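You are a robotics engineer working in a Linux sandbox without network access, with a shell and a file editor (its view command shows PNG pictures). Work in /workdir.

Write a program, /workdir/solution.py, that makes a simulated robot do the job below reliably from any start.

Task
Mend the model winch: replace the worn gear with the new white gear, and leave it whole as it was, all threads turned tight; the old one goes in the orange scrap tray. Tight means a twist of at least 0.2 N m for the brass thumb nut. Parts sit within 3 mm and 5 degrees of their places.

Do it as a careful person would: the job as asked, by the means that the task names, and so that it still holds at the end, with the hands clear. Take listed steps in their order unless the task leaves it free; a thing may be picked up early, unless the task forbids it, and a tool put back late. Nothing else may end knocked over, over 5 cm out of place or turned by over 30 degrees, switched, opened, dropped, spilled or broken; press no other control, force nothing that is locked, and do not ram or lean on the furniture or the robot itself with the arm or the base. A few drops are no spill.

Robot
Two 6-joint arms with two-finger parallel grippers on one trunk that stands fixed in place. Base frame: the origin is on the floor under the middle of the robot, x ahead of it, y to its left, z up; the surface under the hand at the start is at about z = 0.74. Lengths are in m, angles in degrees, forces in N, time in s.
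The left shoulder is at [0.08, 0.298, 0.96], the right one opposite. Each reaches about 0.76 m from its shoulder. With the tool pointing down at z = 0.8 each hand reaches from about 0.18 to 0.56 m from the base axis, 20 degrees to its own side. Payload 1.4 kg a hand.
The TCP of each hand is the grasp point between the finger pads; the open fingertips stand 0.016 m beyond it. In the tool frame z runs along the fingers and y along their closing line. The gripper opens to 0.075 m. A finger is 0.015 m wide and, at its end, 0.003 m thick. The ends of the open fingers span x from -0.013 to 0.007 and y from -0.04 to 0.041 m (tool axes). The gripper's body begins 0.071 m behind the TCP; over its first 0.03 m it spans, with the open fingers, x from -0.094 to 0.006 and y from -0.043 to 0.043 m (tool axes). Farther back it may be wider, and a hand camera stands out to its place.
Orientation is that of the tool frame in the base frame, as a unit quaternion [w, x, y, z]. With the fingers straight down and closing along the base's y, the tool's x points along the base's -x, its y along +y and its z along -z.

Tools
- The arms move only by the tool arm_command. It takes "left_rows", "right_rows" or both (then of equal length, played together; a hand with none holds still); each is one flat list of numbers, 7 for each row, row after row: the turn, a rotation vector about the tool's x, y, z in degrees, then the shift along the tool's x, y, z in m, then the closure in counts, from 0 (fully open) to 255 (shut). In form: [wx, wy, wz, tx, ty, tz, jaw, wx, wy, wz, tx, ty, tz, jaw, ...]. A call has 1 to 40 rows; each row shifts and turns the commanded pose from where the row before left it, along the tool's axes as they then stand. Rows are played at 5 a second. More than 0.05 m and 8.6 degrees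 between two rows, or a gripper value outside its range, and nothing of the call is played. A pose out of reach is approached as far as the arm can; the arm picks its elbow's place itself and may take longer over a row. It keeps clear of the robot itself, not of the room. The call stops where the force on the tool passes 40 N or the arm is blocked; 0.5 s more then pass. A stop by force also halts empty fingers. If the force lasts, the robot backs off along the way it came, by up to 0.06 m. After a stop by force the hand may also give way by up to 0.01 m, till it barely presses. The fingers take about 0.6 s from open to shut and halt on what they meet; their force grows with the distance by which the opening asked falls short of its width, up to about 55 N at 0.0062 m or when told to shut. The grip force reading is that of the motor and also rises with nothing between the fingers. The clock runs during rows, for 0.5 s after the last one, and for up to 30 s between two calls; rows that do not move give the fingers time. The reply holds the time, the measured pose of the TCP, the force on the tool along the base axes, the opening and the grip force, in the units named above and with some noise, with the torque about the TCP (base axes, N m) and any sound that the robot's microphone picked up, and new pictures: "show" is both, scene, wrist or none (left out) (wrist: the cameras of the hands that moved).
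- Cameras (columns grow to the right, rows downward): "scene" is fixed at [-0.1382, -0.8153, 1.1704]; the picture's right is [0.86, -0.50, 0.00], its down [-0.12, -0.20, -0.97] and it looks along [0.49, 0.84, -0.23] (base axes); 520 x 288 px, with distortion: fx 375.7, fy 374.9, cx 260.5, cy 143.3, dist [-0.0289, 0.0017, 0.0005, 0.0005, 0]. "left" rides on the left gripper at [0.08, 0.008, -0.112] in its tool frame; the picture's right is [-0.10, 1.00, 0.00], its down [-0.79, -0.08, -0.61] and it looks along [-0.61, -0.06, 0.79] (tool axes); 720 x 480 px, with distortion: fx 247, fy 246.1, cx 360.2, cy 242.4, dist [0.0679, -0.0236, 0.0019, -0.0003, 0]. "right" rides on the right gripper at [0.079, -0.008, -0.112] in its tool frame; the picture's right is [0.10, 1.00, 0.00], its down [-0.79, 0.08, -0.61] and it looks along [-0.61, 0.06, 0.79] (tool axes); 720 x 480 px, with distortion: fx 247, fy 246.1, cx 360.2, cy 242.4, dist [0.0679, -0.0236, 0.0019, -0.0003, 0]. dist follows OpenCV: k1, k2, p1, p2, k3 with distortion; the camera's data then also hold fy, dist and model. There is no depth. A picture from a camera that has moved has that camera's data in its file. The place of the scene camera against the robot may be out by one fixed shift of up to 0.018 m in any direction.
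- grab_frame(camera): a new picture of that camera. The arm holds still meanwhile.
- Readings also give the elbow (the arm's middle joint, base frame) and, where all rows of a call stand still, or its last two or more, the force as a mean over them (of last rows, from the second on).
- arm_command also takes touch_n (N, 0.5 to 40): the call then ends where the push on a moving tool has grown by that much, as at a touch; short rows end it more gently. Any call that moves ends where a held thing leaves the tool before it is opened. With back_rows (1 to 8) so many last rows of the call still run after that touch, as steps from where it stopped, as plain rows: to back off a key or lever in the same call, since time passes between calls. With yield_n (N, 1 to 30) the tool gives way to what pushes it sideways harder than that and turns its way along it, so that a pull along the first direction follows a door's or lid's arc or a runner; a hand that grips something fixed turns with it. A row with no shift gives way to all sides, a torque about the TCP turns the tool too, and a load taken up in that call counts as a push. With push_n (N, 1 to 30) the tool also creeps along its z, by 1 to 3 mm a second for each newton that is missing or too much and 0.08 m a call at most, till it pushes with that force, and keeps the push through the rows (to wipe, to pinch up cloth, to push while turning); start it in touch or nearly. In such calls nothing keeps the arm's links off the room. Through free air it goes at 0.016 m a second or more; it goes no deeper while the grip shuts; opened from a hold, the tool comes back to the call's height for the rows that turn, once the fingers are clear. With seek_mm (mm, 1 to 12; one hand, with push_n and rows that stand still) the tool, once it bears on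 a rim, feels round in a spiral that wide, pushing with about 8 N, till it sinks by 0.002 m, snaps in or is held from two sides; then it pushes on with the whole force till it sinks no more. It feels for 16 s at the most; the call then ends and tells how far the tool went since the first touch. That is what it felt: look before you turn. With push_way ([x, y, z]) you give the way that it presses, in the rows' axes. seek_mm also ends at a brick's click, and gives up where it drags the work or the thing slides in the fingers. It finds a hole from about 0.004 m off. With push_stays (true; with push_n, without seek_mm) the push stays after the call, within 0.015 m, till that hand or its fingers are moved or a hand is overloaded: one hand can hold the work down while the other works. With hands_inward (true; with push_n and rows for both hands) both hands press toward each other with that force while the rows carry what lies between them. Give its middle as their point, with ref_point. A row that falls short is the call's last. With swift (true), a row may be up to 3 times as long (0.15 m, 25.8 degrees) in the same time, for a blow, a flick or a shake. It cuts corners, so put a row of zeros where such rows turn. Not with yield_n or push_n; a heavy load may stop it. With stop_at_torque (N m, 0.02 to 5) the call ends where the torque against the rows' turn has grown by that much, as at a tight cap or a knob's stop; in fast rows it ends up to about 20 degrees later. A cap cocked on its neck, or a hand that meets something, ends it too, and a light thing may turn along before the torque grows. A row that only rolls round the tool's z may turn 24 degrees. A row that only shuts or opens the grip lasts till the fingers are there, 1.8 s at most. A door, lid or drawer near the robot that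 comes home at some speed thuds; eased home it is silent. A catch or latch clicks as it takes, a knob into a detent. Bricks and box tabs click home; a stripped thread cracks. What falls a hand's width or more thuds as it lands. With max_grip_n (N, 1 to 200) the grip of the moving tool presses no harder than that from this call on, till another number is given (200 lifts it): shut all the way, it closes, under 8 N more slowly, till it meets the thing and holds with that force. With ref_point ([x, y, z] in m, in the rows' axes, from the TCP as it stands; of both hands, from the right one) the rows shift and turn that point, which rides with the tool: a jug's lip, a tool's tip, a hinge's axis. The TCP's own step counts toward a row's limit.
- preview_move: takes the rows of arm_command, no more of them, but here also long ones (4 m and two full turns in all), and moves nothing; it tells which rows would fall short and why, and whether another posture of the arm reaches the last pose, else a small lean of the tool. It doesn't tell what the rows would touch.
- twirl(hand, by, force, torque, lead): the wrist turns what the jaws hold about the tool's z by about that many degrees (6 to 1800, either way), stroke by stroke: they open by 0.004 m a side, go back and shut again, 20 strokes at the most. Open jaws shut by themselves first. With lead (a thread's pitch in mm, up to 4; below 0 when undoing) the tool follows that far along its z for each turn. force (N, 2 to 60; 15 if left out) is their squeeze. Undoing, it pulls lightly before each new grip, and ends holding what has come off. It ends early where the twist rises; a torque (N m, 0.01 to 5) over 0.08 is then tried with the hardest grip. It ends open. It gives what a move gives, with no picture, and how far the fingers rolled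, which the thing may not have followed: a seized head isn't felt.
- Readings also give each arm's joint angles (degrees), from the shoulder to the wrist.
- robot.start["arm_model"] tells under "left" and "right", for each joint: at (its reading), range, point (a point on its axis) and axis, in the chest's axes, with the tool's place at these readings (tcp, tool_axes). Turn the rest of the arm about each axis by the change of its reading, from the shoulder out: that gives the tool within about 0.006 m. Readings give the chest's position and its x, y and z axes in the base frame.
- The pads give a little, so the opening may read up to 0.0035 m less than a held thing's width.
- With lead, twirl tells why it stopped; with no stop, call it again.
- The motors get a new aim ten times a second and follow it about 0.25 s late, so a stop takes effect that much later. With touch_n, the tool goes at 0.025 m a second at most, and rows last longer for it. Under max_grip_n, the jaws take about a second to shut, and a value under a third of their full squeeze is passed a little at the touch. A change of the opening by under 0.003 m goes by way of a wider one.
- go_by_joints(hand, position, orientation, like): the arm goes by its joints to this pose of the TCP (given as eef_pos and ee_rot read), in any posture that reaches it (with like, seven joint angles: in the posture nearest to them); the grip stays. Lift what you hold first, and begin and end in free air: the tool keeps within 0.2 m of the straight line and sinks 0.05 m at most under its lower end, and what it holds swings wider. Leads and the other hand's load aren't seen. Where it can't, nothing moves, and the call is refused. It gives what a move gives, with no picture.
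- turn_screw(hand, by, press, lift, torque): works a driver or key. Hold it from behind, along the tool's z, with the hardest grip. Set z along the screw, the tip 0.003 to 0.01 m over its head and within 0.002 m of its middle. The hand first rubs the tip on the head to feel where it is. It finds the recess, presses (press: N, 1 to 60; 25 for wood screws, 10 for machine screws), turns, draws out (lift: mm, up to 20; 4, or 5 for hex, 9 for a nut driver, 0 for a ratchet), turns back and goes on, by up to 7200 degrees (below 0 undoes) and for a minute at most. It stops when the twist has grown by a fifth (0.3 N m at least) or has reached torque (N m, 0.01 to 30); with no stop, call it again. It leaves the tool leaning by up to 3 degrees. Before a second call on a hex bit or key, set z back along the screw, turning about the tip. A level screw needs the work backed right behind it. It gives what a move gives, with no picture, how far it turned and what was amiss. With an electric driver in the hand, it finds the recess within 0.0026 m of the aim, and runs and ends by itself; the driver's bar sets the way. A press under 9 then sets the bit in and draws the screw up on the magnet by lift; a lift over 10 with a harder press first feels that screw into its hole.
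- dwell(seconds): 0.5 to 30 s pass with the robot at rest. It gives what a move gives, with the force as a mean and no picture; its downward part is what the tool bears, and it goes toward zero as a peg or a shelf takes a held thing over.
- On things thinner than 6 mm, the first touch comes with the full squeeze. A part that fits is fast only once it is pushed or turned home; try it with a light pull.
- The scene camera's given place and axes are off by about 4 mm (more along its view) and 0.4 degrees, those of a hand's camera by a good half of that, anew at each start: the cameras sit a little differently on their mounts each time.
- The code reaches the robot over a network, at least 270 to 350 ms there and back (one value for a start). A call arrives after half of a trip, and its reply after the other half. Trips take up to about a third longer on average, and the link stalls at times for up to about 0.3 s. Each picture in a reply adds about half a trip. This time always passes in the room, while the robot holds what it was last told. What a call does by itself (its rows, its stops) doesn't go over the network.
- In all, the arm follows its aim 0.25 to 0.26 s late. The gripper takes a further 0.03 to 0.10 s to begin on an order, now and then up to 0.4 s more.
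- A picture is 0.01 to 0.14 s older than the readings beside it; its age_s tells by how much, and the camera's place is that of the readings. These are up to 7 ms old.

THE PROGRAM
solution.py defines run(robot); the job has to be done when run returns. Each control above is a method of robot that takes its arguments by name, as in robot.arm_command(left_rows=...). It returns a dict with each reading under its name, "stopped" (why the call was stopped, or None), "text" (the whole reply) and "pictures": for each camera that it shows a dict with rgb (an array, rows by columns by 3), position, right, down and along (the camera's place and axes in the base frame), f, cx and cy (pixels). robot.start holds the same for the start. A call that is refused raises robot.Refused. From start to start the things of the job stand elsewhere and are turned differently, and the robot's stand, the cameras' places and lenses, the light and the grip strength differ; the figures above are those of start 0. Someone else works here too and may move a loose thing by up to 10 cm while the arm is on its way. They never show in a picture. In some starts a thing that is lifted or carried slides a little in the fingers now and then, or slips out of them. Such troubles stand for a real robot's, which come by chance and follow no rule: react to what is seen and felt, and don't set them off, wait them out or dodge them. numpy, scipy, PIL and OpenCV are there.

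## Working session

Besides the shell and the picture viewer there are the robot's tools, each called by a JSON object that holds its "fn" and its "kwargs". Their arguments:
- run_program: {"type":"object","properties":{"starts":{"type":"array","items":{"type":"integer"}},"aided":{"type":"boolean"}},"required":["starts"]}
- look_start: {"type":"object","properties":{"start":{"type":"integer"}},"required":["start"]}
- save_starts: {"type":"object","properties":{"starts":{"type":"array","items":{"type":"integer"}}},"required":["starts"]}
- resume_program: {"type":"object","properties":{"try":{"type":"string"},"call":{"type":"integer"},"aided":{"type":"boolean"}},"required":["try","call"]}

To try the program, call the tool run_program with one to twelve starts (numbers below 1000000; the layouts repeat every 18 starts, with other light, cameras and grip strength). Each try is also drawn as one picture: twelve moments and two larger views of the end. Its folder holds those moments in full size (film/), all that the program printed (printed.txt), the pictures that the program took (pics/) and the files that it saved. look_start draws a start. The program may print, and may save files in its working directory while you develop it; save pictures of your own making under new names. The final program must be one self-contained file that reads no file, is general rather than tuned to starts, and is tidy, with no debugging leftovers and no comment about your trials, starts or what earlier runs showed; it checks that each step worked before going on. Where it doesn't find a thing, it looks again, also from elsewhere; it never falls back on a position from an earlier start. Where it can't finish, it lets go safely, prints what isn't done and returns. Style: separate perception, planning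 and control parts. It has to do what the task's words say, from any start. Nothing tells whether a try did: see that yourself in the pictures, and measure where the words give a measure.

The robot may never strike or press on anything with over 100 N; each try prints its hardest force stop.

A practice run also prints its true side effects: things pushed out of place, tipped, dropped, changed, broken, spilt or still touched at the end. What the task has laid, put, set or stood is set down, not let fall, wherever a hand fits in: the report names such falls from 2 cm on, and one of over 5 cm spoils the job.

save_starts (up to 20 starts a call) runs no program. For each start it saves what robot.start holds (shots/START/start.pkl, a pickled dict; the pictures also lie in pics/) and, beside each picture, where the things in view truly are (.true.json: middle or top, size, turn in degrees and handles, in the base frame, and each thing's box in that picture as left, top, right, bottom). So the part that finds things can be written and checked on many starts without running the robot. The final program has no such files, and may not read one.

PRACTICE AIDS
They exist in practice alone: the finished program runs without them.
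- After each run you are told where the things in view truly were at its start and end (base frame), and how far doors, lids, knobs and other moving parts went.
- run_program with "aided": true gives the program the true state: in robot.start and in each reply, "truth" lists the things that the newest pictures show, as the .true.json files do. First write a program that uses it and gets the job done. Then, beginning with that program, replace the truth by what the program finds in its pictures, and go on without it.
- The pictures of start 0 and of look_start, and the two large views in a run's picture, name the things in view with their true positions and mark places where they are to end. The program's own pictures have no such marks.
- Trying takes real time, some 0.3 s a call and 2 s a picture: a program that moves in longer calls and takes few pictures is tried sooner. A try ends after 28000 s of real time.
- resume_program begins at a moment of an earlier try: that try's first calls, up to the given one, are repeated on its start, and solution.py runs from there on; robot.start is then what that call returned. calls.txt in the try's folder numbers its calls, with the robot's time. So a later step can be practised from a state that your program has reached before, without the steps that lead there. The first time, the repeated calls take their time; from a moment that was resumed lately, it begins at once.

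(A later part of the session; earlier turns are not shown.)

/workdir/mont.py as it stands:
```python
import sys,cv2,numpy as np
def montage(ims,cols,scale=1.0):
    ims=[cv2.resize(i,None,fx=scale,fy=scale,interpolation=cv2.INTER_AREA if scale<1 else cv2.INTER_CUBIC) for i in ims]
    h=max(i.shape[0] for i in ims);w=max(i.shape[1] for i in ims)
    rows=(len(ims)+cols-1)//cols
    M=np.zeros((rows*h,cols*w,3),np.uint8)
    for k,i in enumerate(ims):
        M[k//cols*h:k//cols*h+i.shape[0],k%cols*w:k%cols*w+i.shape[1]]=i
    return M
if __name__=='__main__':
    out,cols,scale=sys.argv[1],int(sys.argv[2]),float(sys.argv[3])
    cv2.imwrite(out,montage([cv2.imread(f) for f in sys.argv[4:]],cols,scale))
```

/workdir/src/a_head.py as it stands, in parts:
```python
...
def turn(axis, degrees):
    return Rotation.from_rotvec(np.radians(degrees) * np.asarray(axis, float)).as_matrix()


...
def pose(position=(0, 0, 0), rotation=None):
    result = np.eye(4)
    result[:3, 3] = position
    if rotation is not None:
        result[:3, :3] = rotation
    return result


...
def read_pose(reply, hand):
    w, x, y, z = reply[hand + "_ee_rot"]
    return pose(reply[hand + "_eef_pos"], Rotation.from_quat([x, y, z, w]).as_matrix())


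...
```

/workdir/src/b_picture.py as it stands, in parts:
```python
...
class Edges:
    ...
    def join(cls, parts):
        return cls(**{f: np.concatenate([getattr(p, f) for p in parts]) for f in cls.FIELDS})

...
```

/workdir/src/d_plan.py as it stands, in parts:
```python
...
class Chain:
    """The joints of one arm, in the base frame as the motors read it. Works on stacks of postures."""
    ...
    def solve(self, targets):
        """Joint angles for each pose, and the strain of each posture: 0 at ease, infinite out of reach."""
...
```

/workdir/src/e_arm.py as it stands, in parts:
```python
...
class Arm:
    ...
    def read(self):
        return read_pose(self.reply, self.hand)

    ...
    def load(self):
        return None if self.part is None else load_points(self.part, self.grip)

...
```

{"fn": "run_program", "kwargs": {"starts": [0,4,13,3,17], "aided": true}}

```text
start 0: the program ran to its end; ended at 458 s after 223 calls; force stops 0; side effects: wn nut1 is still touched; picture: runs/015_start0/film.png
truly, at the start (base frame, m): white gear middle [0.557, 0.08, 0.765], turned 84.0 degrees; winch drum middle [0.48, 0.118, 0.798], turned -90.0 degrees; bearing bar middle [0.48, 0.135, 0.823], turned -90.0 degrees; brass thumb nut middle [0.48, 0.197, 0.834], turned -90.0 degrees; brass thumb nut middle [0.48, 0.073, 0.834], turned -90.0 degrees; worn gear middle [0.48, 0.151, 0.789], turned -90.0 degrees; orange scrap tray top [0.435, -0.034, 0.757], turned -39.0 degrees; winch repair board middle [0.44, 0.135, 0.75], turned -90.0 degrees; winch housing middle [0.48, 0.135, 0.796], turned -90.0 degrees; orange scrap tray middle [0.435, -0.034, 0.763], turned -39.0 degrees; folded club t-shirt middle [0.44, -0.263, 0.771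], turned -89.0 degrees; folded club t-shirt middle [0.448, -0.258, 0.75], turned -91.0 degrees; winch leaflet middle [0.744, 0.353, 0.873], turned -89.0 degrees
truly, at the end (base frame, m): white gear middle [0.557, 0.08, 0.765], turned 84.0 degrees; winch drum middle [0.479, 0.118, 0.798], turned -90.0 degrees; bearing bar middle [0.479, 0.135, 0.823], turned -90.0 degrees; brass thumb nut middle [0.416, 0.264, 0.76], turned -108.0 degrees; brass thumb nut middle [0.358, 0.018, 0.762], turned 6.0 degrees; worn gear middle [0.48, 0.151, 0.789], turned -90.0 degrees; orange scrap tray top [0.435, -0.034, 0.757], turned -39.0 degrees; orange scrap tray middle [0.435, -0.034, 0.763], turned -39.0 degrees; winch repair board middle [0.44, 0.135, 0.75], turned -90.0 degrees; winch housing middle [0.48, 0.135, 0.796], turned -90.0 degrees; folded club t-shirt middle [0.448, -0.258, 0.75], turned -91.0 degrees; folded club t-shirt middle [0.44, -0.263, 0.771], turned -89.0 degrees; teal club t-shirt middle [0.754, -0.057, 0.775], its own corners (two of the hem, then the upper outer ends) [[0.78, -0.1, 0.741], [0.743, -0.06, 0.741], [0.779, 0.053, 0.741], [0.788, -0.027, 0.741]], the middle of its top edge [0.773, -0.033, 0.806], 16% lying open; brown carton back bottom flap middle [0.626, -0.21, 0.561], turned to 0.0 degrees (shut 90.0, open 0.0)
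truly, parts that move: brown carton back bottom flap turns from 90 (shut) to 0 (open) degrees: 0 at the start, 0 to 0 on the way, 0 at the end; brown carton back wall turns from 90 (shut) to 0 (open) degrees: 178 at the start, 178 to 178 on the way, 178 at the end
TROUBLE 223 the second thumb nut does not get down
Stopped: the second thumb nut does not get down. Not done: take off the second thumb nut; lift off the bearing bar; lift off the drum; put the worn gear in the tray; fit the white gear; fit the drum; fit the bearing bar; screw the first thumb nut tight; screw the second thumb nut tight
calls 223 robot time 457.3 real 691 cpu 11

start 4: the program ran to its end; ended at 291 s after 149 calls; force stops 0; side effects: wn bar is still touched; picture: runs/015_start4/film.png
truly, at the start (base frame, m): white gear middle [0.443, 0.06, 0.765], turned -81.0 degrees; winch drum middle [0.53, 0.119, 0.798], turned -90.0 degrees; bearing bar middle [0.53, 0.135, 0.823], turned -90.0 degrees; brass thumb nut middle [0.53, 0.197, 0.834], turned -90.0 degrees; brass thumb nut middle [0.53, 0.073, 0.834], turned -90.0 degrees; worn gear middle [0.53, 0.152, 0.789], turned -90.0 degrees; orange scrap tray top [0.545, -0.065, 0.757], turned -90.0 degrees; winch repair board middle [0.49, 0.135, 0.75], turned -90.0 degrees; winch housing middle [0.53, 0.135, 0.796], turned -90.0 degrees; folded club t-shirt middle [0.49, -0.263, 0.771], turned -89.0 degrees; orange scrap tray middle [0.545, -0.065, 0.763], turned -90.0 degrees; folded club t-shirt middle [0.498, -0.258, 0.75], turned -91.0 degrees
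truly, at the end (base frame, m): white gear middle [0.443, 0.06, 0.765], turned -81.0 degrees; winch drum middle [0.53, 0.118, 0.798], turned -90.0 degrees; bearing bar middle [0.53, 0.135, 0.823], turned -90.0 degrees; brass thumb nut middle [0.491, 0.264, 0.76], turned -132.0 degrees; brass thumb nut middle [0.529, 0.073, 0.834], turned -90.0 degrees; worn gear middle [0.53, 0.151, 0.789], turned -90.0 degrees; orange scrap tray top [0.545, -0.065, 0.757], turned -90.0 degrees; winch housing middle [0.53, 0.135, 0.796], turned -90.0 degrees; winch repair board middle [0.49, 0.135, 0.75], turned -90.0 degrees; orange scrap tray middle [0.545, -0.065, 0.763], turned -90.0 degrees; teal club t-shirt middle [0.804, -0.056, 0.775], its own corners (two of the hem, then the upper outer ends) [[0.83, -0.099, 0.741], [0.793, -0.06, 0.741], [0.829, 0.054, 0.741], [0.838, -0.027, 0.741]], the middle of its top edge [0.823, -0.033, 0.806], 16% lying open; winch leaflet middle [0.77, 0.312, 0.873], turned -96.0 degrees; folded club t-shirt middle [0.498, -0.258, 0.75], turned -91.0 degrees; folded club t-shirt middle [0.49, -0.263, 0.771], turned -89.0 degrees
Stopped: the fingers do not get round the second thumb nut. Not done: take off the second thumb nut; lift off the bearing bar; lift off the drum; put the worn gear in the tray; fit the white gear; fit the drum; fit the bearing bar; screw the first thumb nut tight; screw the second thumb nut tight
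calls 149 robot time 290.8 real 506 cpu 9

start 13: the program ran to its end; ended at 462 s after 236 calls; force stops 0; side effects: winch kit is still touched; wn bar is still touched; picture: runs/015_start13/film.png
truly, at the start (base frame, m): white gear middle [0.302, -0.021, 0.765], turned -62.0 degrees; winch drum middle [0.43, -0.032, 0.798], turned -90.0 degrees; bearing bar middle [0.43, -0.015, 0.823], turned -90.0 degrees; brass thumb nut middle [0.43, 0.047, 0.834], turned -90.0 degrees; brass thumb nut middle [0.43, -0.077, 0.834], turned -90.0 degrees; worn gear middle [0.43, 0.001, 0.789], turned -90.0 degrees; orange scrap tray top [0.288, -0.178, 0.757], turned 66.0 degrees; orange scrap tray middle [0.288, -0.178, 0.763], turned 66.0 degrees; winch housing middle [0.43, -0.015, 0.796], turned -90.0 degrees; winch repair board middle [0.39, -0.015, 0.75], turned -90.0 degrees; folded club t-shirt middle [0.39, -0.413, 0.771], turned -89.0 degrees; folded club t-shirt middle [0.398, -0.408, 0.75], turned -91.0 degrees; teal club t-shirt middle [0.704, -0.207, 0.775], its own corners (two of the hem, then the upper outer ends) [[0.73, -0.25, 0.741], [0.693, -0.21, 0.741], [0.729, -0.097, 0.741], [0.738, -0.177, 0.741]], the middle of its top edge [0.723, -0.183, 0.806], 16% lying open
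truly, at the end (base frame, m): white gear middle [0.302, -0.021, 0.765], turned -62.0 degrees; winch drum middle [0.431, -0.032, 0.798], turned -91.0 degrees; bearing bar middle [0.293, 0.157, 0.76], turned -90.0 degrees; brass thumb nut middle [0.396, 0.113, 0.76], turned -43.0 degrees; brass thumb nut middle [0.381, -0.15, 0.76], turned -112.0 degrees; worn gear middle [0.43, 0.001, 0.789], turned -90.0 degrees; winch repair board middle [0.39, -0.015, 0.75], turned -90.0 degrees; winch housing middle [0.43, -0.015, 0.796], turned -90.0 degrees; orange scrap tray middle [0.288, -0.178, 0.763], turned 66.0 degrees; winch leaflet middle [0.726, 0.13, 0.873], turned -95.0 degrees
TROUBLE 236 the bearing bar does not get down
Stopped: the bearing bar does not get down. Not done: lift off the bearing bar; lift off the drum; put the worn gear in the tray; fit the white gear; fit the drum; fit the bearing bar; screw the first thumb nut tight; screw the second thumb nut tight
calls 236 robot time 461.0 real 648 cpu 11

start 3: the program ran to its end; ended at 381 s after 204 calls; force stops 0; side effects: wn nut1 is still touched; picture: runs/015_start3/film.png
truly, at the start (base frame, m): white gear middle [0.327, 0.027, 0.765], turned -80.0 degrees; winch drum middle [0.48, 0.168, 0.798], turned -90.0 degrees; bearing bar middle [0.48, 0.185, 0.823], turned -90.0 degrees; brass thumb nut middle [0.48, 0.247, 0.834], turned -90.0 degrees; brass thumb nut middle [0.48, 0.123, 0.834], turned -90.0 degrees; worn gear middle [0.48, 0.201, 0.789], turned -90.0 degrees; orange scrap tray top [0.458, 0.018, 0.757], turned 81.0 degrees; orange scrap tray middle [0.458, 0.018, 0.763], turned 81.0 degrees; winch repair board middle [0.44, 0.185, 0.75], turned -90.0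 degrees; winch housing middle [0.48, 0.185, 0.796], turned -90.0 degrees; folded club t-shirt middle [0.44, -0.213, 0.771], turned -89.0 degrees; folded club t-shirt middle [0.448, -0.208, 0.75], turned -91.0 degrees
truly, at the end (base frame, m): white gear middle [0.327, 0.027, 0.765], turned -80.0 degrees; winch drum middle [0.48, 0.169, 0.798], turned -90.0 degrees; bearing bar middle [0.48, 0.185, 0.823], turned -90.0 degrees; brass thumb nut middle [0.415, 0.314, 0.76], turned -20.0 degrees; brass thumb nut middle [0.383, 0.066, 0.762], turned 95.0 degrees; worn gear middle [0.48, 0.202, 0.789], turned -90.0 degrees; orange scrap tray top [0.458, 0.018, 0.757], turned 81.0 degrees; orange scrap tray middle [0.458, 0.018, 0.763], turned 81.0 degrees; winch repair board middle [0.44, 0.185, 0.75], turned -90.0 degrees; winch housing middle [0.48, 0.185, 0.796], turned -90.0 degrees; folded club t-shirt middle [0.448, -0.208, 0.75], turned -91.0 degrees; folded club t-shirt middle [0.44, -0.213, 0.771], turned -89.0 degrees; teal club t-shirt middle [0.754, -0.007, 0.775], its own corners (two of the hem, then the upper outer ends) [[0.78, -0.05, 0.741], [0.743, -0.01, 0.741], [0.779, 0.103, 0.741], [0.788, 0.023, 0.741]], the middle of its top edge [0.773, 0.017, 0.806], 16% lying open; winch leaflet middle [0.729, 0.355, 0.873], turned -90.0 degrees
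TROUBLE 204 the second thumb nut does not get down
Stopped: the second thumb nut does not get down. Not done: take off the second thumb nut; lift off the bearing bar; lift off the drum; put the worn gear in the tray; fit the white gear; fit the drum; fit the bearing bar; screw the first thumb nut tight; screw the second thumb nut tight
calls 204 robot time 380.1 real 573 cpu 10

start 17: the program ran to its end; ended at 901 s after 500 calls; force stops 0; side effects: wn drum is still touched; picture: runs/015_start17/film.png
truly, at the start (base frame, m): white gear middle [0.345, -0.242, 0.765], turned -97.0 degrees; winch drum middle [0.48, -0.032, 0.798], turned -90.0 degrees; bearing bar middle [0.48, -0.015, 0.823], turned -90.0 degrees; brass thumb nut middle [0.48, 0.047, 0.834], turned -90.0 degrees; brass thumb nut middle [0.48, -0.077, 0.834], turned -90.0 degrees; worn gear middle [0.48, 0.001, 0.789], turned -90.0 degrees; orange scrap tray top [0.495, -0.215, 0.757], turned -90.0 degrees; orange scrap tray middle [0.495, -0.215, 0.763], turned -90.0 degrees; folded club t-shirt middle [0.44, -0.413, 0.771], turned -89.0 degrees; folded club t-shirt middle [0.448, -0.408, 0.75], turned -91.0 degrees; winch repair board middle [0.44, -0.015, 0.75], turned -90.0 degrees; winch housing middle [0.48, -0.015, 0.796], turned -90.0 degrees
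truly, at the end (base frame, m): white gear middle [0.48, 0.001, 0.789], turned -109.0 degrees; winch drum middle [0.485, -0.032, 0.846], turned -83.0 degrees; bearing bar middle [0.366, -0.014, 0.764], turned -90.0 degrees; brass thumb nut middle [0.419, 0.12, 0.76], turned 0.0 degrees; brass thumb nut middle [0.414, -0.142, 0.76], turned -175.0 degrees; worn gear middle [0.492, -0.212, 0.769], turned -171.0 degrees; orange scrap tray top [0.495, -0.215, 0.757], turned -90.0 degrees; winch housing middle [0.48, -0.015, 0.796], turned -90.0 degrees; winch repair board middle [0.44, -0.015, 0.75], turned -90.0 degrees; orange scrap tray middle [0.495, -0.215, 0.763], turned -90.0 degrees; teal club t-shirt middle [0.754, -0.207, 0.775], its own corners (two of the hem, then the upper outer ends) [[0.78, -0.25, 0.741], [0.743, -0.21, 0.741], [0.779, -0.097, 0.741], [0.788, -0.177, 0.741]], the middle of its top edge [0.773, -0.183, 0.806], 16% lying open; winch leaflet middle [0.772, 0.152, 0.873], turned -80.0 degrees; folded club t-shirt middle [0.448, -0.408, 0.75], turned -91.0 degrees; folded club t-shirt middle [0.44, -0.413, 0.771], turned -89.0 degrees
TROUBLE 500 the drum does not go onto its pins
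Stopped: the drum does not go onto its pins. Not done: fit the drum; fit the bearing bar; screw the first thumb nut tight; screw the second thumb nut tight
calls 500 robot time 900.6 real 1310 cpu 32
```

```bash
cd /workdir && for s in 0 3 13; do echo == $s; awk '/take (second|bearing)/{b=""} {b=b"\n"$0} END{print b}' runs/015_start$s/trace.txt | tail -16 | cut -c1-200; done; echo == 4; tail -14 runs/015_start4/trace.txt | cut -c1-250
```

```text
== 0
202 430s  = measure True second (-0.5 -61.9 80.1) y-0.0 t0.0 true(0 -62 80 y25 t0) 40/92
202 430s  = align [0.8  0.38 0.24] of [1.  1.2 2. ]
204 434s  look l (-4.0 -60.6 99.0) y-20 t8 gap 24.7 F[1.6, -0.2, 2.6] M0.00 fit 127/130  jump 1.4mm 0.3d
204 434s  = measure True second (-0.5 -61.9 79.6) y-0.0 t0.0 true(0 -62 80 y26 t0) 24/52
207 437s  look l (-3.9 -60.7 117.4) y-20 t8 gap 24.7 F[-4.2, 1.8, -0.9] M-0.01 fit 133/134  jump 0.4mm 0.1d second (2.8 -63.8 94.4) y-0.1 t15.6 true(0 -62 99 y26 t0) 17/52 26/53
207 437s set_down second thumb nut
207 437s  travel left (-132.9 -110.1 20.2) y-40 t23
209 442s   look l (-134.6 -109.3 71.2) y-40 t23 gap 24.7 F[2.4, -1.8, -1.8] M0.02 fit 114/139  jump 2.4mm 0.8d second (-127.6 -115.9 52.9) y-19.7 t13.4 true(-129 -113 55 y7 t15) 7/54 27/52
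212 445s  look l (-125.9 -115.4 44.0) y-40 t9 gap 24.7 F[-0.7, 0.3, 0.2] M0.00 fit 104/121  jump 0.8mm 0.4d second (-122.9 -118.3 31.5) y-20.4 t13.4 true(-122 -118 26 y5 t2) 13/49 29/50
215 448s  look l (-120.2 -119.2 34.3) y-40 t3 gap 24.7 F[-2.1, 1.3, -0.5] M-0.04 fit 112/121  jump 3.7mm 1.1d second (-119.1 -120.1 21.1) y-19.8 t1.5 true(-119 -120 16 y6 t11) 25/50 29/53
218 450s  look l (-122.7 -117.0 35.8) y-40 t5 gap 24.7 F[-2.1, 2.8, -0.9] M0.03 fit 114/123  jump 1.2mm 0.4d second (-121.8 -117.7 22.6) y-20.2 t0.6 true(-121 -117 18 y6 t13) 25/50 29/53
218 450s  = align [1.76 1.39 0.65] of [2.  2.5 3. ]
218 450s  lower (-123.8 -118.2 13.1)
223 457s   look l (-123.6 -117.2 19.4) y-40 t5 gap 24.7 F[0.2, -0.8, 5.4] M0.04 fit 87/95  jump 2.1mm 0.4d second (-122.8 -117.9 6.2) y-20.3 t0.6 true(-122 -117 2 y6 t13) 25/50 29/53
223 457s  = lower False l (-123.6 -117.2 19.4) y-40 t5 gap 24.7 F[0.2, -0.8, 5.4] M0.04
223 457s  TROUBLE the second thumb nut does not get down
== 3
184 354s  = measure True second (-0.1 -61.5 79.7) y-0.1 t0.0 true(0 -61 80 y95 t0) 43/92
190 360s  look l (-2.9 -60.9 101.0) y-20 t8 gap 45.0 F[-0.4, 0.1, 0.8] M-0.01 fit 125/126  jump 0.1mm 0.1d
190 360s  = measure True second (-0.0 -61.5 79.8) y-0.1 t0.0 true(0 -61 80 y95 t0) 43/92
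190 360s  = align [0.59 0.97 0.2 ] of [1.  1.2 2. ]
192 364s  look l (-3.1 -60.9 99.5) y-20 t8 gap 25.1 F[-1.1, 0.3, 1.5] M0.00 fit 123/126  jump 0.2mm 0.1d
192 364s  = measure True second (0.0 -61.5 79.7) y-0.0 t0.0 true(0 -62 80 y95 t0) 23/56
196 368s  look l (-3.6 -60.8 119.5) y-20 t8 gap 25.1 F[-3.4, 1.3, -0.9] M0.02 fit 129/133  jump 1.9mm 0.1d second (-0.6 -61.4 99.6) y0.0 t0.2 true(-1 -62 100 y95 t0) 22/56 29/57
196 368s set_down second thumb nut
196 368s  travel left (-102.1 -118.4 19.9) y-20 t8
197 371s   look l (-102.8 -115.4 78.1) y-20 t8 gap 25.1 F[1.2, -0.8, -0.6] M-0.02 fit 154/185  jump 2.4mm 0.2d second (-100.7 -116.3 65.7) y0.2 t11.9 true(-99 -116 59 y96 t1) 11/51 26/51
199 373s  look l (-97.3 -120.2 39.1) y-20 t4 gap 25.1 F[-2.7, 2.6, -0.4] M0.06 fit 136/153  jump 2.6mm 0.4d second (-97.4 -120.2 26.5) y0.1 t0.8 true(-97 -120 20 y95 t12) 27/51 30/57
199 373s  = align [1.99 2.48 0.87] of [2.  2.5 3. ]
199 373s  lower (-98.7 -119.1 12.6)
204 380s   look l (-97.7 -119.0 20.5) y-20 t4 gap 25.1 F[0.0, 0.6, 5.9] M0.00 fit 96/117  jump 1.7mm 0.3d second (-97.9 -119.0 7.9) y0.2 t0.4 true(-97 -119 2 y95 t12) 28/51 31/57
204 380s  = lower False l (-97.7 -119.0 20.5) y-20 t4 gap 25.1 F[0.0, 0.6, 5.9] M0.00
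204 380s  TROUBLE the second thumb nut does not get down
== 13
218 435s  = measure True bearin (0.2 -0.4 66.7) y0.2 t0.0 true(1 0 66 y-90 t0) 82/103
221 438s  look r (0.4 -6.6 83.7) y90 t16 gap 46.8 F[2.6, 1.5, 0.4] M-0.03 fit 190/242  jump 1.7mm 0.3d
221 438s  = measure True bearin (0.1 -0.5 66.8) y0.3 t0.0 true(1 0 66 y-90 t0) 79/103
221 438s  = align [0.81 0.66 0.1 ] of [1.  1.2 2. ]
223 442s  look r (0.2 -6.7 83.7) y90 t16 gap 27.4 F[0.3, 1.3, 1.8] M0.03 fit 195/241  jump 0.7mm 0.2d
223 442s  = measure True bearin (0.2 -0.5 66.8) y0.2 t0.0 true(0 0 67 y-90 t1) 60/68
227 447s  look r (-0.3 -6.8 115.8) y90 t16 gap 27.4 F[2.0, 0.9, -1.4] M-0.02 fit 180/234  jump 0.8mm 0.1d bearin (-0.4 -0.5 98.9) y0.2 t0.3 true(0 0 98 y-90 t1) 58/94 63/94
227 447s set_down bearing bar
227 447s  travel right (-138.0 167.8 16.9) y90 t16
228 450s   look r (-138.1 161.1 73.4) y90 t15 gap 27.4 F[0.3, 0.0, 0.4] M0.02 fit 42/42  jump 5.5mm 0.7d bearin (-138.4 167.0 56.4) y0.3 t1.4 true(-139 167 56 y-90 t2) 59/94 60/95
231 454s  look r (-136.9 167.4 40.0) y90 t16 gap 27.4 F[2.0, 2.4, -1.6] M0.02 fit 36/37 UNLOCATED jump 0.0mm 0.0d bearin (-137.0 173.7 23.2) y-0.0 t0.1 true(-137 172 22 y-90 t0) 59/94 61/94
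231 454s  = align [1.09 0.94 0.13] of [2.  2.5 3. ]
231 454s  lower (-138.0 167.8 16.9)
236 461s   look r (-137.6 167.4 19.6) y90 t16 gap 27.4 F[0.7, -0.9, 4.3] M0.03 fit 36/37 UNLOCATED jump 0.0mm 0.0d bearin (-137.6 173.7 2.7) y0.1 t0.4 true(-137 172 3 y-90 t0) 76/94 77/94
236 461s  = lower False r (-137.6 167.4 19.6) y90 t16 gap 27.4 F[0.7, -0.9, 4.3] M0.03
236 461s  TROUBLE the bearing bar does not get down
== 4
118 260s  = measure False second (-0.5 -61.8 74.0) y-0.0 t0.0 true(-1 -62 75 y-90 t1) 3/87
124 266s  look l (12.8 -52.3 108.4) y-95 t32 gap 45.1 F[2.9, 0.4, 0.6] M0.04 fit 68/150 UNLOCATED jump 0.0mm 0.0d
124 266s  = measure False second (-0.5 -61.8 74.0) y-0.0 t0.0 true(-1 -62 75 y-90 t0) 3/87
124 266s  = align [12.97  0.11  1.86] of [2.  2.5 3. ]
124 266s = __init__ left tilt 32 265..405
131 273s look l (8.4 -52.3 92.9) y-95 t32 gap 44.8 F[3.5, -0.9, 1.3] M0.00 fit 60/145 UNLOCATED jump 0.0mm 0.0d
131 273s = measure False second (-0.5 -61.8 74.0) y-0.0 t0.0 true(-1 -62 74 y-90 t0) 3/81
137 279s look l (13.2 -57.9 116.9) y-96 t34 gap 44.9 F[6.8, -0.7, -0.1] M0.02 fit 39/147 UNLOCATED jump 0.0mm 0.0d
137 279s = measure False second (-0.5 -61.8 74.0) y-0.0 t0.0 true(-16 -62 80 y-90 t12) 6/92
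143 285s look l (5.0 -53.0 99.5) y-95 t32 gap 44.8 F[4.3, -0.8, -1.5] M0.11 fit 71/155 UNLOCATED jump 0.0mm 0.0d
143 285s = measure False second (-0.5 -61.8 74.0) y-0.0 t0.0 true(-5 -62 76 y-90 t3) 4/92
149 291s look l (10.1 -53.9 97.0) y-96 t32 gap 44.9 F[-0.9, 1.9, -1.3] M0.06 fit 77/153 UNLOCATED jump 0.0mm 0.0d
149 291s = measure False second (-0.5 -61.8 74.0) y-0.0 t0.0 true(-1 -62 74 y-90 t0) 3/75
149 291s = align [10.22  2.8   1.58] of [1.5 1.8 3. ]
```

```bash
cd /workdir && awk '/take white/{f=1} f' runs/015_start17/trace.txt | grep -v "= align" | cut -c1-200 | head -52
```

```text
332 669s take white gear
332 669s  travel right (-136.2 -232.8 30.0) y95 t16
335 676s   look r (-136.3 -234.4 72.6) y96 t15 gap 36.3 F[1.3, -0.2, -1.7] M-0.02 fit 99/149  jump 1.3mm 0.8d
335 676s  = measure True white  (-135.6 -227.3 0.0) y5.8 t0.0 true(-135 -227 0 y-97 t0) 101/101
338 678s  look r (-134.5 -237.7 47.5) y95 t16 gap 36.3 F[0.1, 0.3, 0.2] M0.00 fit 64/98  jump 5.4mm 0.2d
338 678s  = measure True white  (-135.5 -232.4 0.0) y5.6 t0.0 true(-135 -227 0 y-97 t0) 96/98
343 684s  look r (-135.5 -237.8 29.4) y95 t16 gap 36.3 F[-0.8, 0.8, -0.3] M0.01 fit 36/53 UNLOCATED jump 0.0mm 0.0d
343 684s  = measure True white  (-135.5 -231.9 0.0) y5.8 t0.0 true(-135 -227 0 y-97 t0) 49/62
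345 688s  look r (-134.1 -240.2 29.6) y96 t17 gap 16.2 F[-1.4, -0.8, 2.4] M0.00 fit 45/70  jump 3.2mm 0.3d
345 688s  = measure True white  (-134.8 -234.0 0.0) y5.5 t0.0 true(-134 -227 0 y-98 t0) 60/72
347 689s  look r (-135.1 -239.7 41.5) y96 t17 gap 16.2 F[0.3, 0.1, -0.6] M0.01 fit 61/99  jump 0.8mm 0.3d white  (-136.0 -233.5 11.9) y5.7 t0.5 true(-136 -226 12 y-98 t0) 50/72 50/72
347 689s thread white gear
347 689s  travel right (-1.0 9.7 53.6) y91 t17
349 696s   look r (-0.8 10.6 132.0) y91 t17 gap 15.8 F[-1.5, -0.6, -0.6] M0.03 fit 209/242  jump 1.2mm 0.4d white  (-0.8 17.1 102.5) y0.7 t0.6 true(0 17 102 y-108 t1) 55/72 53/73
352 699s  look r (-1.5 10.2 105.7) y90 t17 gap 15.8 F[4.4, 2.9, 0.0] M-0.05 fit 195/223  jump 1.2mm 0.2d white  (-1.8 16.5 76.2) y0.4 t0.3 true(-1 17 76 y-108 t1) 49/72 45/72
354 701s  look r (-1.2 10.6 107.5) y90 t17 gap 15.8 F[-1.5, -0.9, -0.3] M-0.02 fit 193/219  jump 0.9mm 0.1d white  (-1.5 16.8 78.0) y0.3 t0.3 true(-1 17 78 y-108 t1) 51/72 48/72
361 708s  look r (-1.2 9.4 101.1) y91 t16 gap 15.7 F[-3.9, -2.5, -2.2] M0.00 fit 187/222  jump 0.8mm 0.2d white  (-1.4 15.6 71.5) y0.5 t0.3 true(-1 16 71 y-108 t1) 46/73 45/72
367 715s  look r (-0.4 10.3 103.5) y91 t17 gap 15.7 F[0.7, 0.4, -0.3] M0.00 fit 189/220  jump 0.8mm 0.2d white  (-0.6 16.5 74.0) y0.5 t0.1 true(0 16 74 y-108 t1) 47/73 47/72
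367 715s  lower (-0.8 10.3 97.6)
369 717s   look r (-1.1 10.0 96.2) y91 t17 gap 15.7 F[0.8, 0.6, 0.9] M0.04 fit 187/221  jump 0.3mm 0.0d white  (-1.3 16.2 66.6) y0.4 t0.1 true(-1 16 67 y-108 t1) 49/73 50/72
369 717s  = lower True r (-1.1 10.0 96.2) y91 t17 gap 15.7 F[0.8, 0.6, 0.9] M0.04
369 717s  lower (-0.8 10.1 53.6)
373 726s   look r (-0.8 10.4 54.0) y90 t17 gap 15.7 F[1.9, 0.4, 2.0] M-0.04 fit 169/213  jump 0.9mm 0.3d white  (-0.7 16.7 24.4) y-0.2 t0.4 true(0 16 25 y-109 t1) 55/73 57/73
373 726s  = lower True r (-0.8 10.4 54.0) y90 t17 gap 15.7 F[1.9, 0.4, 2.0] M-0.04
376 732s  look r (-1.8 9.7 74.2) y90 t17 gap 36.5 F[-1.4, -0.5, -0.4] M0.01 fit 185/224  jump 1.1mm 0.1d
376 732s  = measure True white  (-0.9 16.3 24.6) y0.1 t0.0 true(-1 16 24 y-109 t0) 73/79
376 732s take drum
376 732s  travel right (-140.8 -134.7 28.0) y26 t16
378 737s   look r (-142.5 -133.3 74.8) y27 t16 gap 66.0 F[2.0, 1.9, 0.2] M0.03 fit 159/180  jump 0.6mm 0.1d
378 737s  = measure True drum (-135.9 -131.6 0.0) y-43.9 t0.0 true(-135 -130 1 y-134 t0) 88/125
382 741s  look r (-140.6 -134.5 62.4) y26 t16 gap 66.0 F[0.4, 0.8, -0.7] M0.03 fit 145/169  jump 0.2mm 0.1d
382 741s  = measure True drum (-135.9 -131.9 0.0) y-33.0 t0.0 true(-135 -130 1 y-134 t0) 95/127
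385 745s  look r (-140.8 -134.1 28.3) y26 t16 gap 66.0 F[0.3, 0.9, 1.2] M0.03 fit 109/115  jump 0.9mm 0.1d
385 745s  = measure False drum (-135.9 -131.9 0.0) y-33.0 t0.0 true(-135 -130 1 y-134 t0) 46/135
387 749s  look r (-140.8 -134.1 26.3) y26 t16 gap 45.7 F[-0.8, 0.2, 2.7] M0.01 fit 112/119  jump 0.1mm 0.1d
387 749s  = measure False drum (-135.9 -131.9 0.0) y-33.0 t0.0 true(-134 -131 1 y-134 t1) 19/86
389 750s  look r (-142.7 -135.2 37.2) y26 t15 gap 45.7 F[0.7, 0.2, -1.3] M0.03 fit 123/131  jump 0.7mm 0.1d drum (-138.1 -133.1 10.8) y-33.1 t0.5 true(-136 -133 12 y-135 t1) 36/90 32/118
389 750s thread drum
389 750s  travel right (-2.0 -21.9 50.3) y79 t16
391 756s   look r (-0.7 -24.2 128.1) y78 t16 gap 45.7 F[-0.9, -0.3, -0.9] M-0.02 fit 223/240  jump 1.3mm 0.4d drum (0.8 -19.1 101.7) y19.1 t0.6 true(2 -17 102 y-83 t1) 35/90 30/81
394 759s  look r (-2.1 -23.2 104.8) y79 t16 gap 45.7 F[-0.9, -0.4, -0.4] M0.03 fit 196/214  jump 0.6mm 0.1d drum (-0.9 -18.0 78.4) y19.9 t0.1 true(0 -16 77 y-82 t1) 41/89 42/89
401 767s  look r (-1.9 -19.4 100.7) y79 t16 gap 45.7 F[-0.6, 0.2, 0.8] M0.00 fit 188/212  jump 2.0mm 0.3d drum (-0.9 -14.1 74.4) y20.5 t0.3 true(0 -12 73 y-81 t1) 40/88 38/87
407 773s  look r (-1.0 -21.6 102.3) y79 t16 gap 45.7 F[-0.7, -1.1, -0.2] M0.00 fit 191/214  jump 1.0mm 0.1d drum (0.2 -16.3 76.0) y20.1 t0.3 true(1 -15 75 y-82 t1) 38/88 33/82
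413 780s  look r (-2.6 -23.9 93.3) y79 t15 gap 45.7 F[0.7, 0.8, 0.0] M0.00 fit 185/206  jump 1.7mm 0.1d drum (-1.6 -18.9 66.9) y19.9 t0.5 true(-1 -17 66 y-82 t1) 39/89 41/87
419 786s  look r (-1.0 -21.5 102.0) y79 t16 gap 45.7 F[0.1, 0.3, -0.3] M-0.04 fit 193/214  jump 0.4mm 0.1d drum (0.2 -16.2 75.7) y20.0 t0.3 true(1 -14 75 y-82 t1) 36/89 36/89
419 786s  lower (-1.9 -21.9 94.3)
424 798s   look r (2.8 -20.0 99.4) y79 t17 gap 45.7 F[0.0, 0.0, 3.5] M-0.01 fit 198/221  jump 0.8mm 0.3d drum (4.5 -14.4 73.2) y19.5 t1.6 true(5 -13 72 y-82 t2) 36/88 43/86
424 798s  = lower False r (2.8 -20.0 99.4) y79 t17 gap 45.7 F[0.0, 0.0, 3.5] M-0.01
424 798s  look r (2.8 -20.0 99.4) y79 t17 gap 45.7 F[0.0, 0.0, 3.5] M-0.01 fit 198/221  jump 0.0mm 0.0d drum (4.5 -14.4 73.2) y19.5 t1.6 true(5 -13 72 y-82 t2) 36/88 43/86
424 798s  = measure False drum (4.5 -14.4 73.2) y19.5 t1.6 true(5 -13 72 y-82 t2) 41/92
426 801s  look r (-1.0 -22.4 106.7) y79 t16 gap 45.7 F[-1.2, -0.7, -0.5] M-0.05 fit 203/221  jump 0.3mm 0.1d drum (0.2 -17.1 80.4) y19.6 t0.4 true(1 -15 79 y-82 t1) 38/89 43/90
432 807s  look r (-1.6 -22.5 100.0) y79 t16 gap 45.7 F[0.2, -0.7, 0.1] M0.02 fit 185/213  jump 1.0mm 0.1d drum (-0.5 -17.3 73.7) y20.2 t0.1 true(0 -15 73 y-82 t1) 41/89 45/90
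```

```bash
cd /workdir && cat > an9.py <<'EOF'
exec(open('/workdir/ov.py').read())
def series(F,h):
    log,notes=load('/workdir/runs/'+F);ch=Chain(log[0][2],h);aim=read_pose(log[0][2],h);A=[];R=[];N=[];Q=[];info=[]
    for i,(n,k,r) in enumerate(log):
        if h+'_rows' in k:
            rows=np.array(k[h+'_rows']).reshape(-1,7)
            for w in rows: aim=aim@pose(w[3:6],turn(w[:3],1))
            if r['stopped'] or 'out of reach' in r['text']: aim=read_pose(r,h)
            A.append(aim);R.append(read_pose(r,h));N.append(i);Q.append(np.array(r[h+'_joint angles'])[ch.used]);info.append((len(rows),r[h+'_finger_gap']))
    return np.array(N),ch.solve(A)[0],ch.solve(R)[0],np.array(Q),np.array(A),np.array(R),info
if __name__=='__main__':
    N,qa,qr,Q,A,R,info=series(sys.argv[1],sys.argv[2])
    for k in range(1,len(N)):
        if int(sys.argv[3])<=N[k]<=int(sys.argv[4]):
            f=lambda v:' '.join('%5.2f'%x for x in v)
            print(N[k],info[k][0],'| dcmd',f(np.clip(qa[k]-qa[k-1],-9,9)),'| dq',f(np.clip(qr[k]-qr[k-1],-9,9)),'| lead',f(qa[k]-qr[k]),'| dx',f(np.clip((R[k]-R[k-1])[:3,3]*1e3,-9,9)))
EOF
python3 an9.py 015_start17 right 391 432
```

```text
391 12 | dcmd  3.67  9.00 -9.00  9.00 -9.00 -9.00 | dq  3.50  9.00 -9.00  9.00 -9.00 -9.00 | lead -0.12 -0.11 -0.03  0.05 -0.18 -0.38 | dx  9.00  9.00  9.00
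392 2 | dcmd  0.02  0.71  3.76 -4.18 -0.19 -0.30 | dq  0.03  0.51  3.67 -3.86 -0.25 -0.57 | lead -0.13  0.09  0.05 -0.28 -0.12 -0.11 | dx -0.80  0.30 -9.00
393 1 | dcmd  0.12  0.49 -0.41  0.14 -0.29 -0.14 | dq  0.08  0.54 -0.33  0.18 -0.30 -0.11 | lead -0.09  0.04 -0.03 -0.32 -0.11 -0.14 | dx -0.90  1.20 -2.90
395 1 | dcmd  0.06  0.17  0.79 -0.94  0.05  0.04 | dq  0.04  0.23  0.38 -0.86  0.09  0.06 | lead -0.06 -0.02  0.39 -0.40 -0.15 -0.16 | dx  1.20  0.80 -3.40
396 1 | dcmd  0.08 -0.01  0.22 -0.08 -0.08 -0.07 | dq  0.01  0.03  0.51 -0.19 -0.07 -0.03 | lead  0.00 -0.06  0.10 -0.30 -0.16 -0.21 | dx -1.60 -0.60 -2.60
397 1 | dcmd  0.09 -0.05 -0.33  0.11 -0.02 -0.07 | dq  0.07  0.12 -0.38  0.24  0.01  0.08 | lead  0.02 -0.24  0.15 -0.42 -0.20 -0.35 | dx  0.10  0.80  0.70
398 1 | dcmd  0.00 -0.15  0.11 -0.14 -0.03 -0.12 | dq  0.09 -0.23  0.36 -0.58 -0.05 -0.10 | lead -0.07 -0.16 -0.10  0.02 -0.17 -0.37 | dx  0.60  1.40  0.40
399 1 | dcmd -0.08  0.06 -0.22  0.39  0.02 -0.03 | dq -0.06  0.08 -0.25  0.59 -0.21 -0.26 | lead -0.09 -0.17 -0.07 -0.18  0.06 -0.14 | dx -1.10 -0.70  0.40
400 1 | dcmd -0.03 -0.02  0.02 -0.20  0.30  0.28 | dq -0.09  0.36 -0.79  0.31 -0.03  0.02 | lead -0.03 -0.55  0.74 -0.69  0.39  0.13 | dx  1.80  0.30  0.60
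402 1 | dcmd -0.14 -0.49  0.97 -0.59  0.26  0.21 | dq  0.05 -0.23  0.68 -0.66  0.37  0.37 | lead -0.22 -0.80  1.03 -0.62  0.28 -0.03 | dx  0.10 -0.50 -1.10
403 1 | dcmd -0.26 -0.39  0.51 -0.00 -0.10 -0.17 | dq -0.11 -0.43  0.80 -0.44 -0.15 -0.08 | lead -0.38 -0.77  0.74 -0.18  0.32 -0.12 | dx -0.60 -1.00  0.00
404 1 | dcmd -0.09  0.10 -0.34  0.39  0.06 -0.05 | dq -0.06 -0.40  0.74 -0.21  0.00 -0.07 | lead -0.41 -0.27 -0.34  0.41  0.38 -0.09 | dx -1.30 -1.40 -0.10
405 1 | dcmd -0.04  0.47 -1.02  0.58  0.06  0.02 | dq -0.03  0.31 -0.81  0.72  0.04  0.10 | lead -0.41 -0.11 -0.55  0.27  0.40 -0.17 | dx  0.30 -0.20  1.00
406 1 | dcmd -0.01  0.26 -0.39 -0.10  0.03 -0.09 | dq -0.14  0.20 -0.71  0.06  0.01 -0.16 | lead -0.29 -0.06 -0.23  0.11  0.42 -0.10 | dx  3.10  0.30  1.60
408 1 | dcmd  0.05  0.10  0.21 -0.08  0.11  0.05 | dq  0.03 -0.02  0.10 -0.09  0.01  0.03 | lead -0.27  0.06 -0.12  0.12  0.52 -0.08 | dx -0.20  0.20 -0.30
409 1 | dcmd  0.04  0.16  0.16  0.00  0.15  0.04 | dq -0.06  0.01  0.14  0.02 -0.11 -0.16 | lead -0.17  0.21 -0.09  0.10  0.78  0.12 | dx -0.40 -0.60 -0.70
410 1 | dcmd  0.08  0.11 -0.01 -0.01  0.20  0.17 | dq -0.02  0.72 -1.10  0.88  0.44  0.20 | lead -0.06 -0.41  1.00 -0.79  0.54  0.10 | dx  0.70 -1.20 -1.20
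411 1 | dcmd  0.10 -0.54  0.97 -0.80 -0.19 -0.00 | dq  0.18 -0.24  0.83 -0.49 -0.06  0.09 | lead -0.14 -0.70  1.13 -1.10  0.41  0.01 | dx -2.20  0.80 -1.70
412 1 | dcmd -0.09 -0.45  0.32 -0.52 -0.19 -0.11 | dq  0.04 -0.10  1.22 -1.26  0.11  0.05 | lead -0.27 -1.05  0.23 -0.36  0.11 -0.15 | dx -0.30 -0.10 -4.50
414 1 | dcmd  0.08 -0.36 -0.76  0.66 -0.18 -0.00 | dq  0.14 -0.47 -0.51  0.62 -0.03  0.03 | lead -0.33 -0.94 -0.02 -0.32 -0.04 -0.18 | dx -0.10  1.50  6.10
415 1 | dcmd -0.05  0.04 -0.26  0.09 -0.15 -0.03 | dq -0.13 -0.02 -0.31 -0.01 -0.07  0.01 | lead -0.25 -0.88  0.03 -0.21 -0.12 -0.22 | dx  1.80  0.00  1.60
416 1 | dcmd  0.07  0.05  0.03  0.10 -0.09 -0.04 | dq  0.05  0.10 -0.25  0.29 -0.11 -0.12 | lead -0.23 -0.93  0.31 -0.41 -0.10 -0.13 | dx -0.50  0.50  0.30
417 1 | dcmd  0.02 -0.04  0.26 -0.16  0.01  0.07 | dq -0.03 -0.13  0.18 -0.17  0.09 -0.02 | lead -0.18 -0.83  0.39 -0.40 -0.19 -0.04 | dx  0.40 -0.40  0.30
418 1 | dcmd  0.05  0.08  0.10 -0.01 -0.07  0.09 | dq -0.03 -0.04  0.08 -0.12 -0.36  0.11 | lead -0.10 -0.71  0.41 -0.29  0.10 -0.06 | dx -0.30  0.80  0.10
420 4 | dcmd -0.02  0.32  1.38 -1.63 -0.04 -0.04 | dq  0.04 -0.21  1.00 -0.90 -0.01 -0.04 | lead -0.16 -0.19  0.79 -1.02  0.06 -0.06 | dx -0.60  0.00 -2.70
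421 2 | dcmd -0.00  0.09  0.31 -0.39  0.01 -0.00 | dq -0.03 -0.14  0.31 -0.28 -0.02 -0.02 | lead -0.13  0.04  0.79 -1.13  0.09 -0.04 | dx  0.10 -0.20 -0.20
422 13 | dcmd -0.02  0.20  0.15 -0.24  0.19 -0.03 | dq  0.04 -0.08  0.28 -1.21  0.03  0.51 | lead -0.19  0.32  0.67 -0.17  0.25 -0.58 | dx  2.90  2.30 -0.20
423 19 | dcmd -0.00  0.09  0.21 -0.28  0.04 -0.00 | dq -0.05  0.24 -0.43  0.20  0.10 -0.06 | lead -0.14  0.17  1.31 -0.64  0.19 -0.52 | dx  1.10 -0.20  0.00
425 2 | dcmd  0.13 -0.52 -3.07  3.68  0.18 -0.08 | dq -0.04  0.00 -1.78  3.09 -0.07 -0.13 | lead  0.03 -0.35  0.02 -0.06  0.44 -0.47 | dx -3.90 -2.60  7.30
427 1 | dcmd -0.06  0.09  0.99 -1.07 -0.09  0.05 | dq  0.03  0.01  0.56 -0.68 -0.03 -0.11 | lead -0.06 -0.27  0.44 -0.46  0.37 -0.30 | dx  0.10  0.40 -2.50
428 1 | dcmd  0.14  0.33  0.15 -0.12  0.22 -0.19 | dq  0.16  0.34  0.37 -0.29  0.31 -0.02 | lead -0.08 -0.27  0.22 -0.28  0.28 -0.48 | dx -1.20 -0.20 -4.50
429 1 | dcmd  0.00  0.03 -0.18  0.15 -0.06 -0.18 | dq -0.02  0.03 -0.26  0.26 -0.02 -0.19 | lead -0.05 -0.28  0.31 -0.39  0.24 -0.47 | dx  0.30 -0.10  0.90
430 1 | dcmd  0.03  0.00  0.07 -0.12 -0.05 -0.01 | dq -0.08  0.11 -0.11  0.07 -0.16 -0.40 | lead  0.05 -0.38  0.49 -0.58  0.35 -0.08 | dx  0.40 -0.20 -0.40
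431 1 | dcmd  0.09 -0.09  0.14 -0.14  0.11  0.35 | dq  0.15 -0.06  0.01 -0.01  0.14  0.14 | lead -0.00 -0.42  0.62 -0.72  0.31  0.13 | dx -0.50  0.80  0.40
```

```bash
cd /workdir && cat > t1.py <<'EOF'
exec(open('/workdir/an9.py').read().split("if __name__")[0])
N,qa,qr,Q,A,R,info=series('015_start17','right')
f=lambda v:' '.join('%5.2f'%x for x in v)
for k in range(1,len(N)):
    if 395<=N[k]<=418: print(N[k],'| dcmd',f(qa[k]-qa[k-1]),'| dQ',f(Q[k]-Q[k-1]),'| lead',f(qa[k]-Q[k]),'| dxcmd',f((A[k]-A[k-1])[:3,3]*1e3),'| dx',f((R[k]-R[k-1])[:3,3]*1e3),'| L',f((A[k]-R[k])[:3,3]*1e3))
print(Q[k-20])
log,_=load('runs/015_start17');print(log[400][2]['right_ee_rot'],log[400][2]['right_eef_pos'],log[400][2]['right_joint angles'],log[400][2]['time_s']-log[399][2]['time_s'])
EOF
python3 t1.py
```

```text
395 | dcmd  0.06  0.17  0.79 -0.94  0.05  0.04 | dQ  0.00  0.30  0.30 -0.80  0.00  0.00 | lead -0.08  0.09  0.28 -0.30 -0.12 -0.20 | dxcmd -0.25  0.31 -4.82 | dx  1.20  0.80 -3.40 | L  0.11 -0.17 -1.49
396 | dcmd  0.08 -0.01  0.22 -0.08 -0.08 -0.07 | dQ  0.00  0.00  0.70 -0.30  0.00  0.00 | lead -0.00  0.08 -0.20 -0.08 -0.20 -0.27 | dxcmd -1.02  0.42 -0.94 | dx -1.60 -0.60 -2.60 | L  0.69  0.85  0.17
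397 | dcmd  0.09 -0.05 -0.33  0.11 -0.02 -0.07 | dQ  0.10  0.10 -0.50  0.30  0.00  0.00 | lead -0.01 -0.07 -0.03 -0.27 -0.23 -0.34 | dxcmd  0.59  1.35  1.95 | dx  0.10  0.80  0.70 | L  1.17  1.40  1.42
398 | dcmd  0.00 -0.15  0.11 -0.14 -0.03 -0.12 | dQ  0.10  0.00  0.00 -0.30  0.00  0.00 | lead -0.11 -0.22  0.08 -0.11 -0.26 -0.46 | dxcmd  0.33  0.24  0.77 | dx  0.60  1.40  0.40 | L  0.90  0.24  1.78
399 | dcmd -0.08  0.06 -0.22  0.39  0.02 -0.03 | dQ -0.10  0.10 -0.20  0.50 -0.30 -0.30 | lead -0.09 -0.26  0.06 -0.22  0.06 -0.19 | dxcmd -0.21 -1.02  0.41 | dx -1.10 -0.70  0.40 | L  1.79 -0.08  1.79
400 | dcmd -0.03 -0.02  0.02 -0.20  0.30  0.28 | dQ -0.10  0.30 -0.70  0.30  0.00  0.00 | lead -0.02 -0.58  0.78 -0.72  0.36  0.10 | dxcmd  1.09 -0.54  0.06 | dx  1.80  0.30  0.60 | L  1.08 -0.92  1.25
402 | dcmd -0.14 -0.49  0.97 -0.59  0.26  0.21 | dQ  0.10 -0.30  0.80 -0.70  0.30  0.30 | lead -0.26 -0.77  0.95 -0.60  0.32  0.00 | dxcmd -0.12 -2.28 -0.37 | dx  0.10 -0.50 -1.10 | L  0.87 -2.70  1.99
403 | dcmd -0.26 -0.39  0.51 -0.00 -0.10 -0.17 | dQ -0.10 -0.50  0.80 -0.50  0.00  0.00 | lead -0.43 -0.66  0.66 -0.11  0.22 -0.17 | dxcmd -0.29 -2.56  0.87 | dx -0.60 -1.00  0.00 | L  1.18 -4.26  2.86
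404 | dcmd -0.09  0.10 -0.34  0.39  0.06 -0.05 | dQ -0.10 -0.20  0.50  0.00  0.00  0.00 | lead -0.42 -0.36 -0.18  0.28  0.28 -0.21 | dxcmd  0.33 -0.93  0.62 | dx -1.30 -1.40 -0.10 | L  2.81 -3.79  3.59
405 | dcmd -0.04  0.47 -1.02  0.58  0.06  0.02 | dQ  0.00  0.10 -0.40  0.40  0.00 -0.10 | lead -0.45  0.01 -0.80  0.46  0.34 -0.09 | dxcmd  1.50  0.33  0.71 | dx  0.30 -0.20  1.00 | L  4.02 -3.26  3.30
406 | dcmd -0.01  0.26 -0.39 -0.10  0.03 -0.09 | dQ -0.20  0.30 -0.90  0.20  0.00  0.00 | lead -0.27 -0.04 -0.29  0.16  0.37 -0.18 | dxcmd  1.73  0.72 -0.26 | dx  3.10  0.30  1.60 | L  2.65 -2.84  1.44
408 | dcmd  0.05  0.10  0.21 -0.08  0.11  0.05 | dQ  0.10  0.00  0.10  0.00  0.00  0.00 | lead -0.31  0.06 -0.18  0.08  0.47 -0.13 | dxcmd -0.82 -0.28 -1.78 | dx -0.20  0.20 -0.30 | L  2.02 -3.32 -0.04
409 | dcmd  0.04  0.16  0.16  0.00  0.15  0.04 | dQ -0.10  0.00  0.10 -0.10  0.00 -0.10 | lead -0.18  0.22 -0.11  0.18  0.62  0.01 | dxcmd -0.90 -0.65 -2.12 | dx -0.40 -0.60 -0.70 | L  1.52 -3.37 -1.45
410 | dcmd  0.08  0.11 -0.01 -0.01  0.20  0.17 | dQ  0.00  0.50 -0.70  0.70  0.30  0.20 | lead -0.09 -0.17  0.58 -0.53  0.52 -0.02 | dxcmd -0.28  0.08 -0.88 | dx  0.70 -1.20 -1.20 | L  0.53 -2.09 -1.14
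411 | dcmd  0.10 -0.54  0.97 -0.80 -0.19 -0.00 | dQ  0.20  0.10  0.20 -0.10  0.00  0.00 | lead -0.19 -0.81  1.35 -1.23  0.33 -0.02 | dxcmd -0.91  1.16  0.20 | dx -2.20  0.80 -1.70 | L  1.82 -1.73  0.76
412 | dcmd -0.09 -0.45  0.32 -0.52 -0.19 -0.11 | dQ  0.00 -0.20  1.40 -1.30  0.00  0.00 | lead -0.28 -1.06  0.26 -0.45  0.14 -0.13 | dxcmd  1.49  0.61  2.42 | dx -0.30 -0.10 -4.50 | L  3.61 -1.02  7.68
414 | dcmd  0.08 -0.36 -0.76  0.66 -0.18 -0.00 | dQ  0.10 -0.50 -0.40  0.40 -0.10  0.00 | lead -0.30 -0.92 -0.09 -0.19  0.06 -0.13 | dxcmd  0.56  1.74  6.37 | dx -0.10  1.50  6.10 | L  4.27 -0.78  7.95
415 | dcmd -0.05  0.04 -0.26  0.09 -0.15 -0.03 | dQ -0.10  0.00 -0.40  0.10  0.00  0.00 | lead -0.24 -0.88  0.05 -0.19 -0.09 -0.16 | dxcmd  0.65  0.39  0.88 | dx  1.80  0.00  1.60 | L  3.12 -0.38  7.24
416 | dcmd  0.07  0.05  0.03  0.10 -0.09 -0.04 | dQ  0.10  0.00 -0.10  0.20  0.00  0.00 | lead -0.28 -0.83  0.18 -0.29 -0.18 -0.20 | dxcmd -0.97  0.39 -0.56 | dx -0.50  0.50  0.30 | L  2.66 -0.49  6.38
417 | dcmd  0.02 -0.04  0.26 -0.16  0.01  0.07 | dQ -0.10  0.00  0.00  0.00  0.00  0.00 | lead -0.15 -0.87  0.43 -0.46 -0.17 -0.13 | dxcmd -0.52 -0.06 -0.83 | dx  0.40 -0.40  0.30 | L  1.74 -0.15  5.25
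418 | dcmd  0.05  0.08  0.10 -0.01 -0.07  0.09 | dQ  0.00  0.00  0.00 -0.10 -0.40  0.00 | lead -0.10 -0.79  0.53 -0.37  0.15 -0.04 | dxcmd -0.88  0.30 -1.10 | dx -0.30  0.80  0.10 | L  1.16 -0.64  4.05
[ 31.   51.3  58.9  58.4  75.6 -46.5]
[0.112, -0.627, 0.762, 0.116] [0.4791, -0.0346, 0.8533] [30.9, 52.1, 0.0, 57.3, 59.6, 75.0, -46.5] 1.1000000000000227
```

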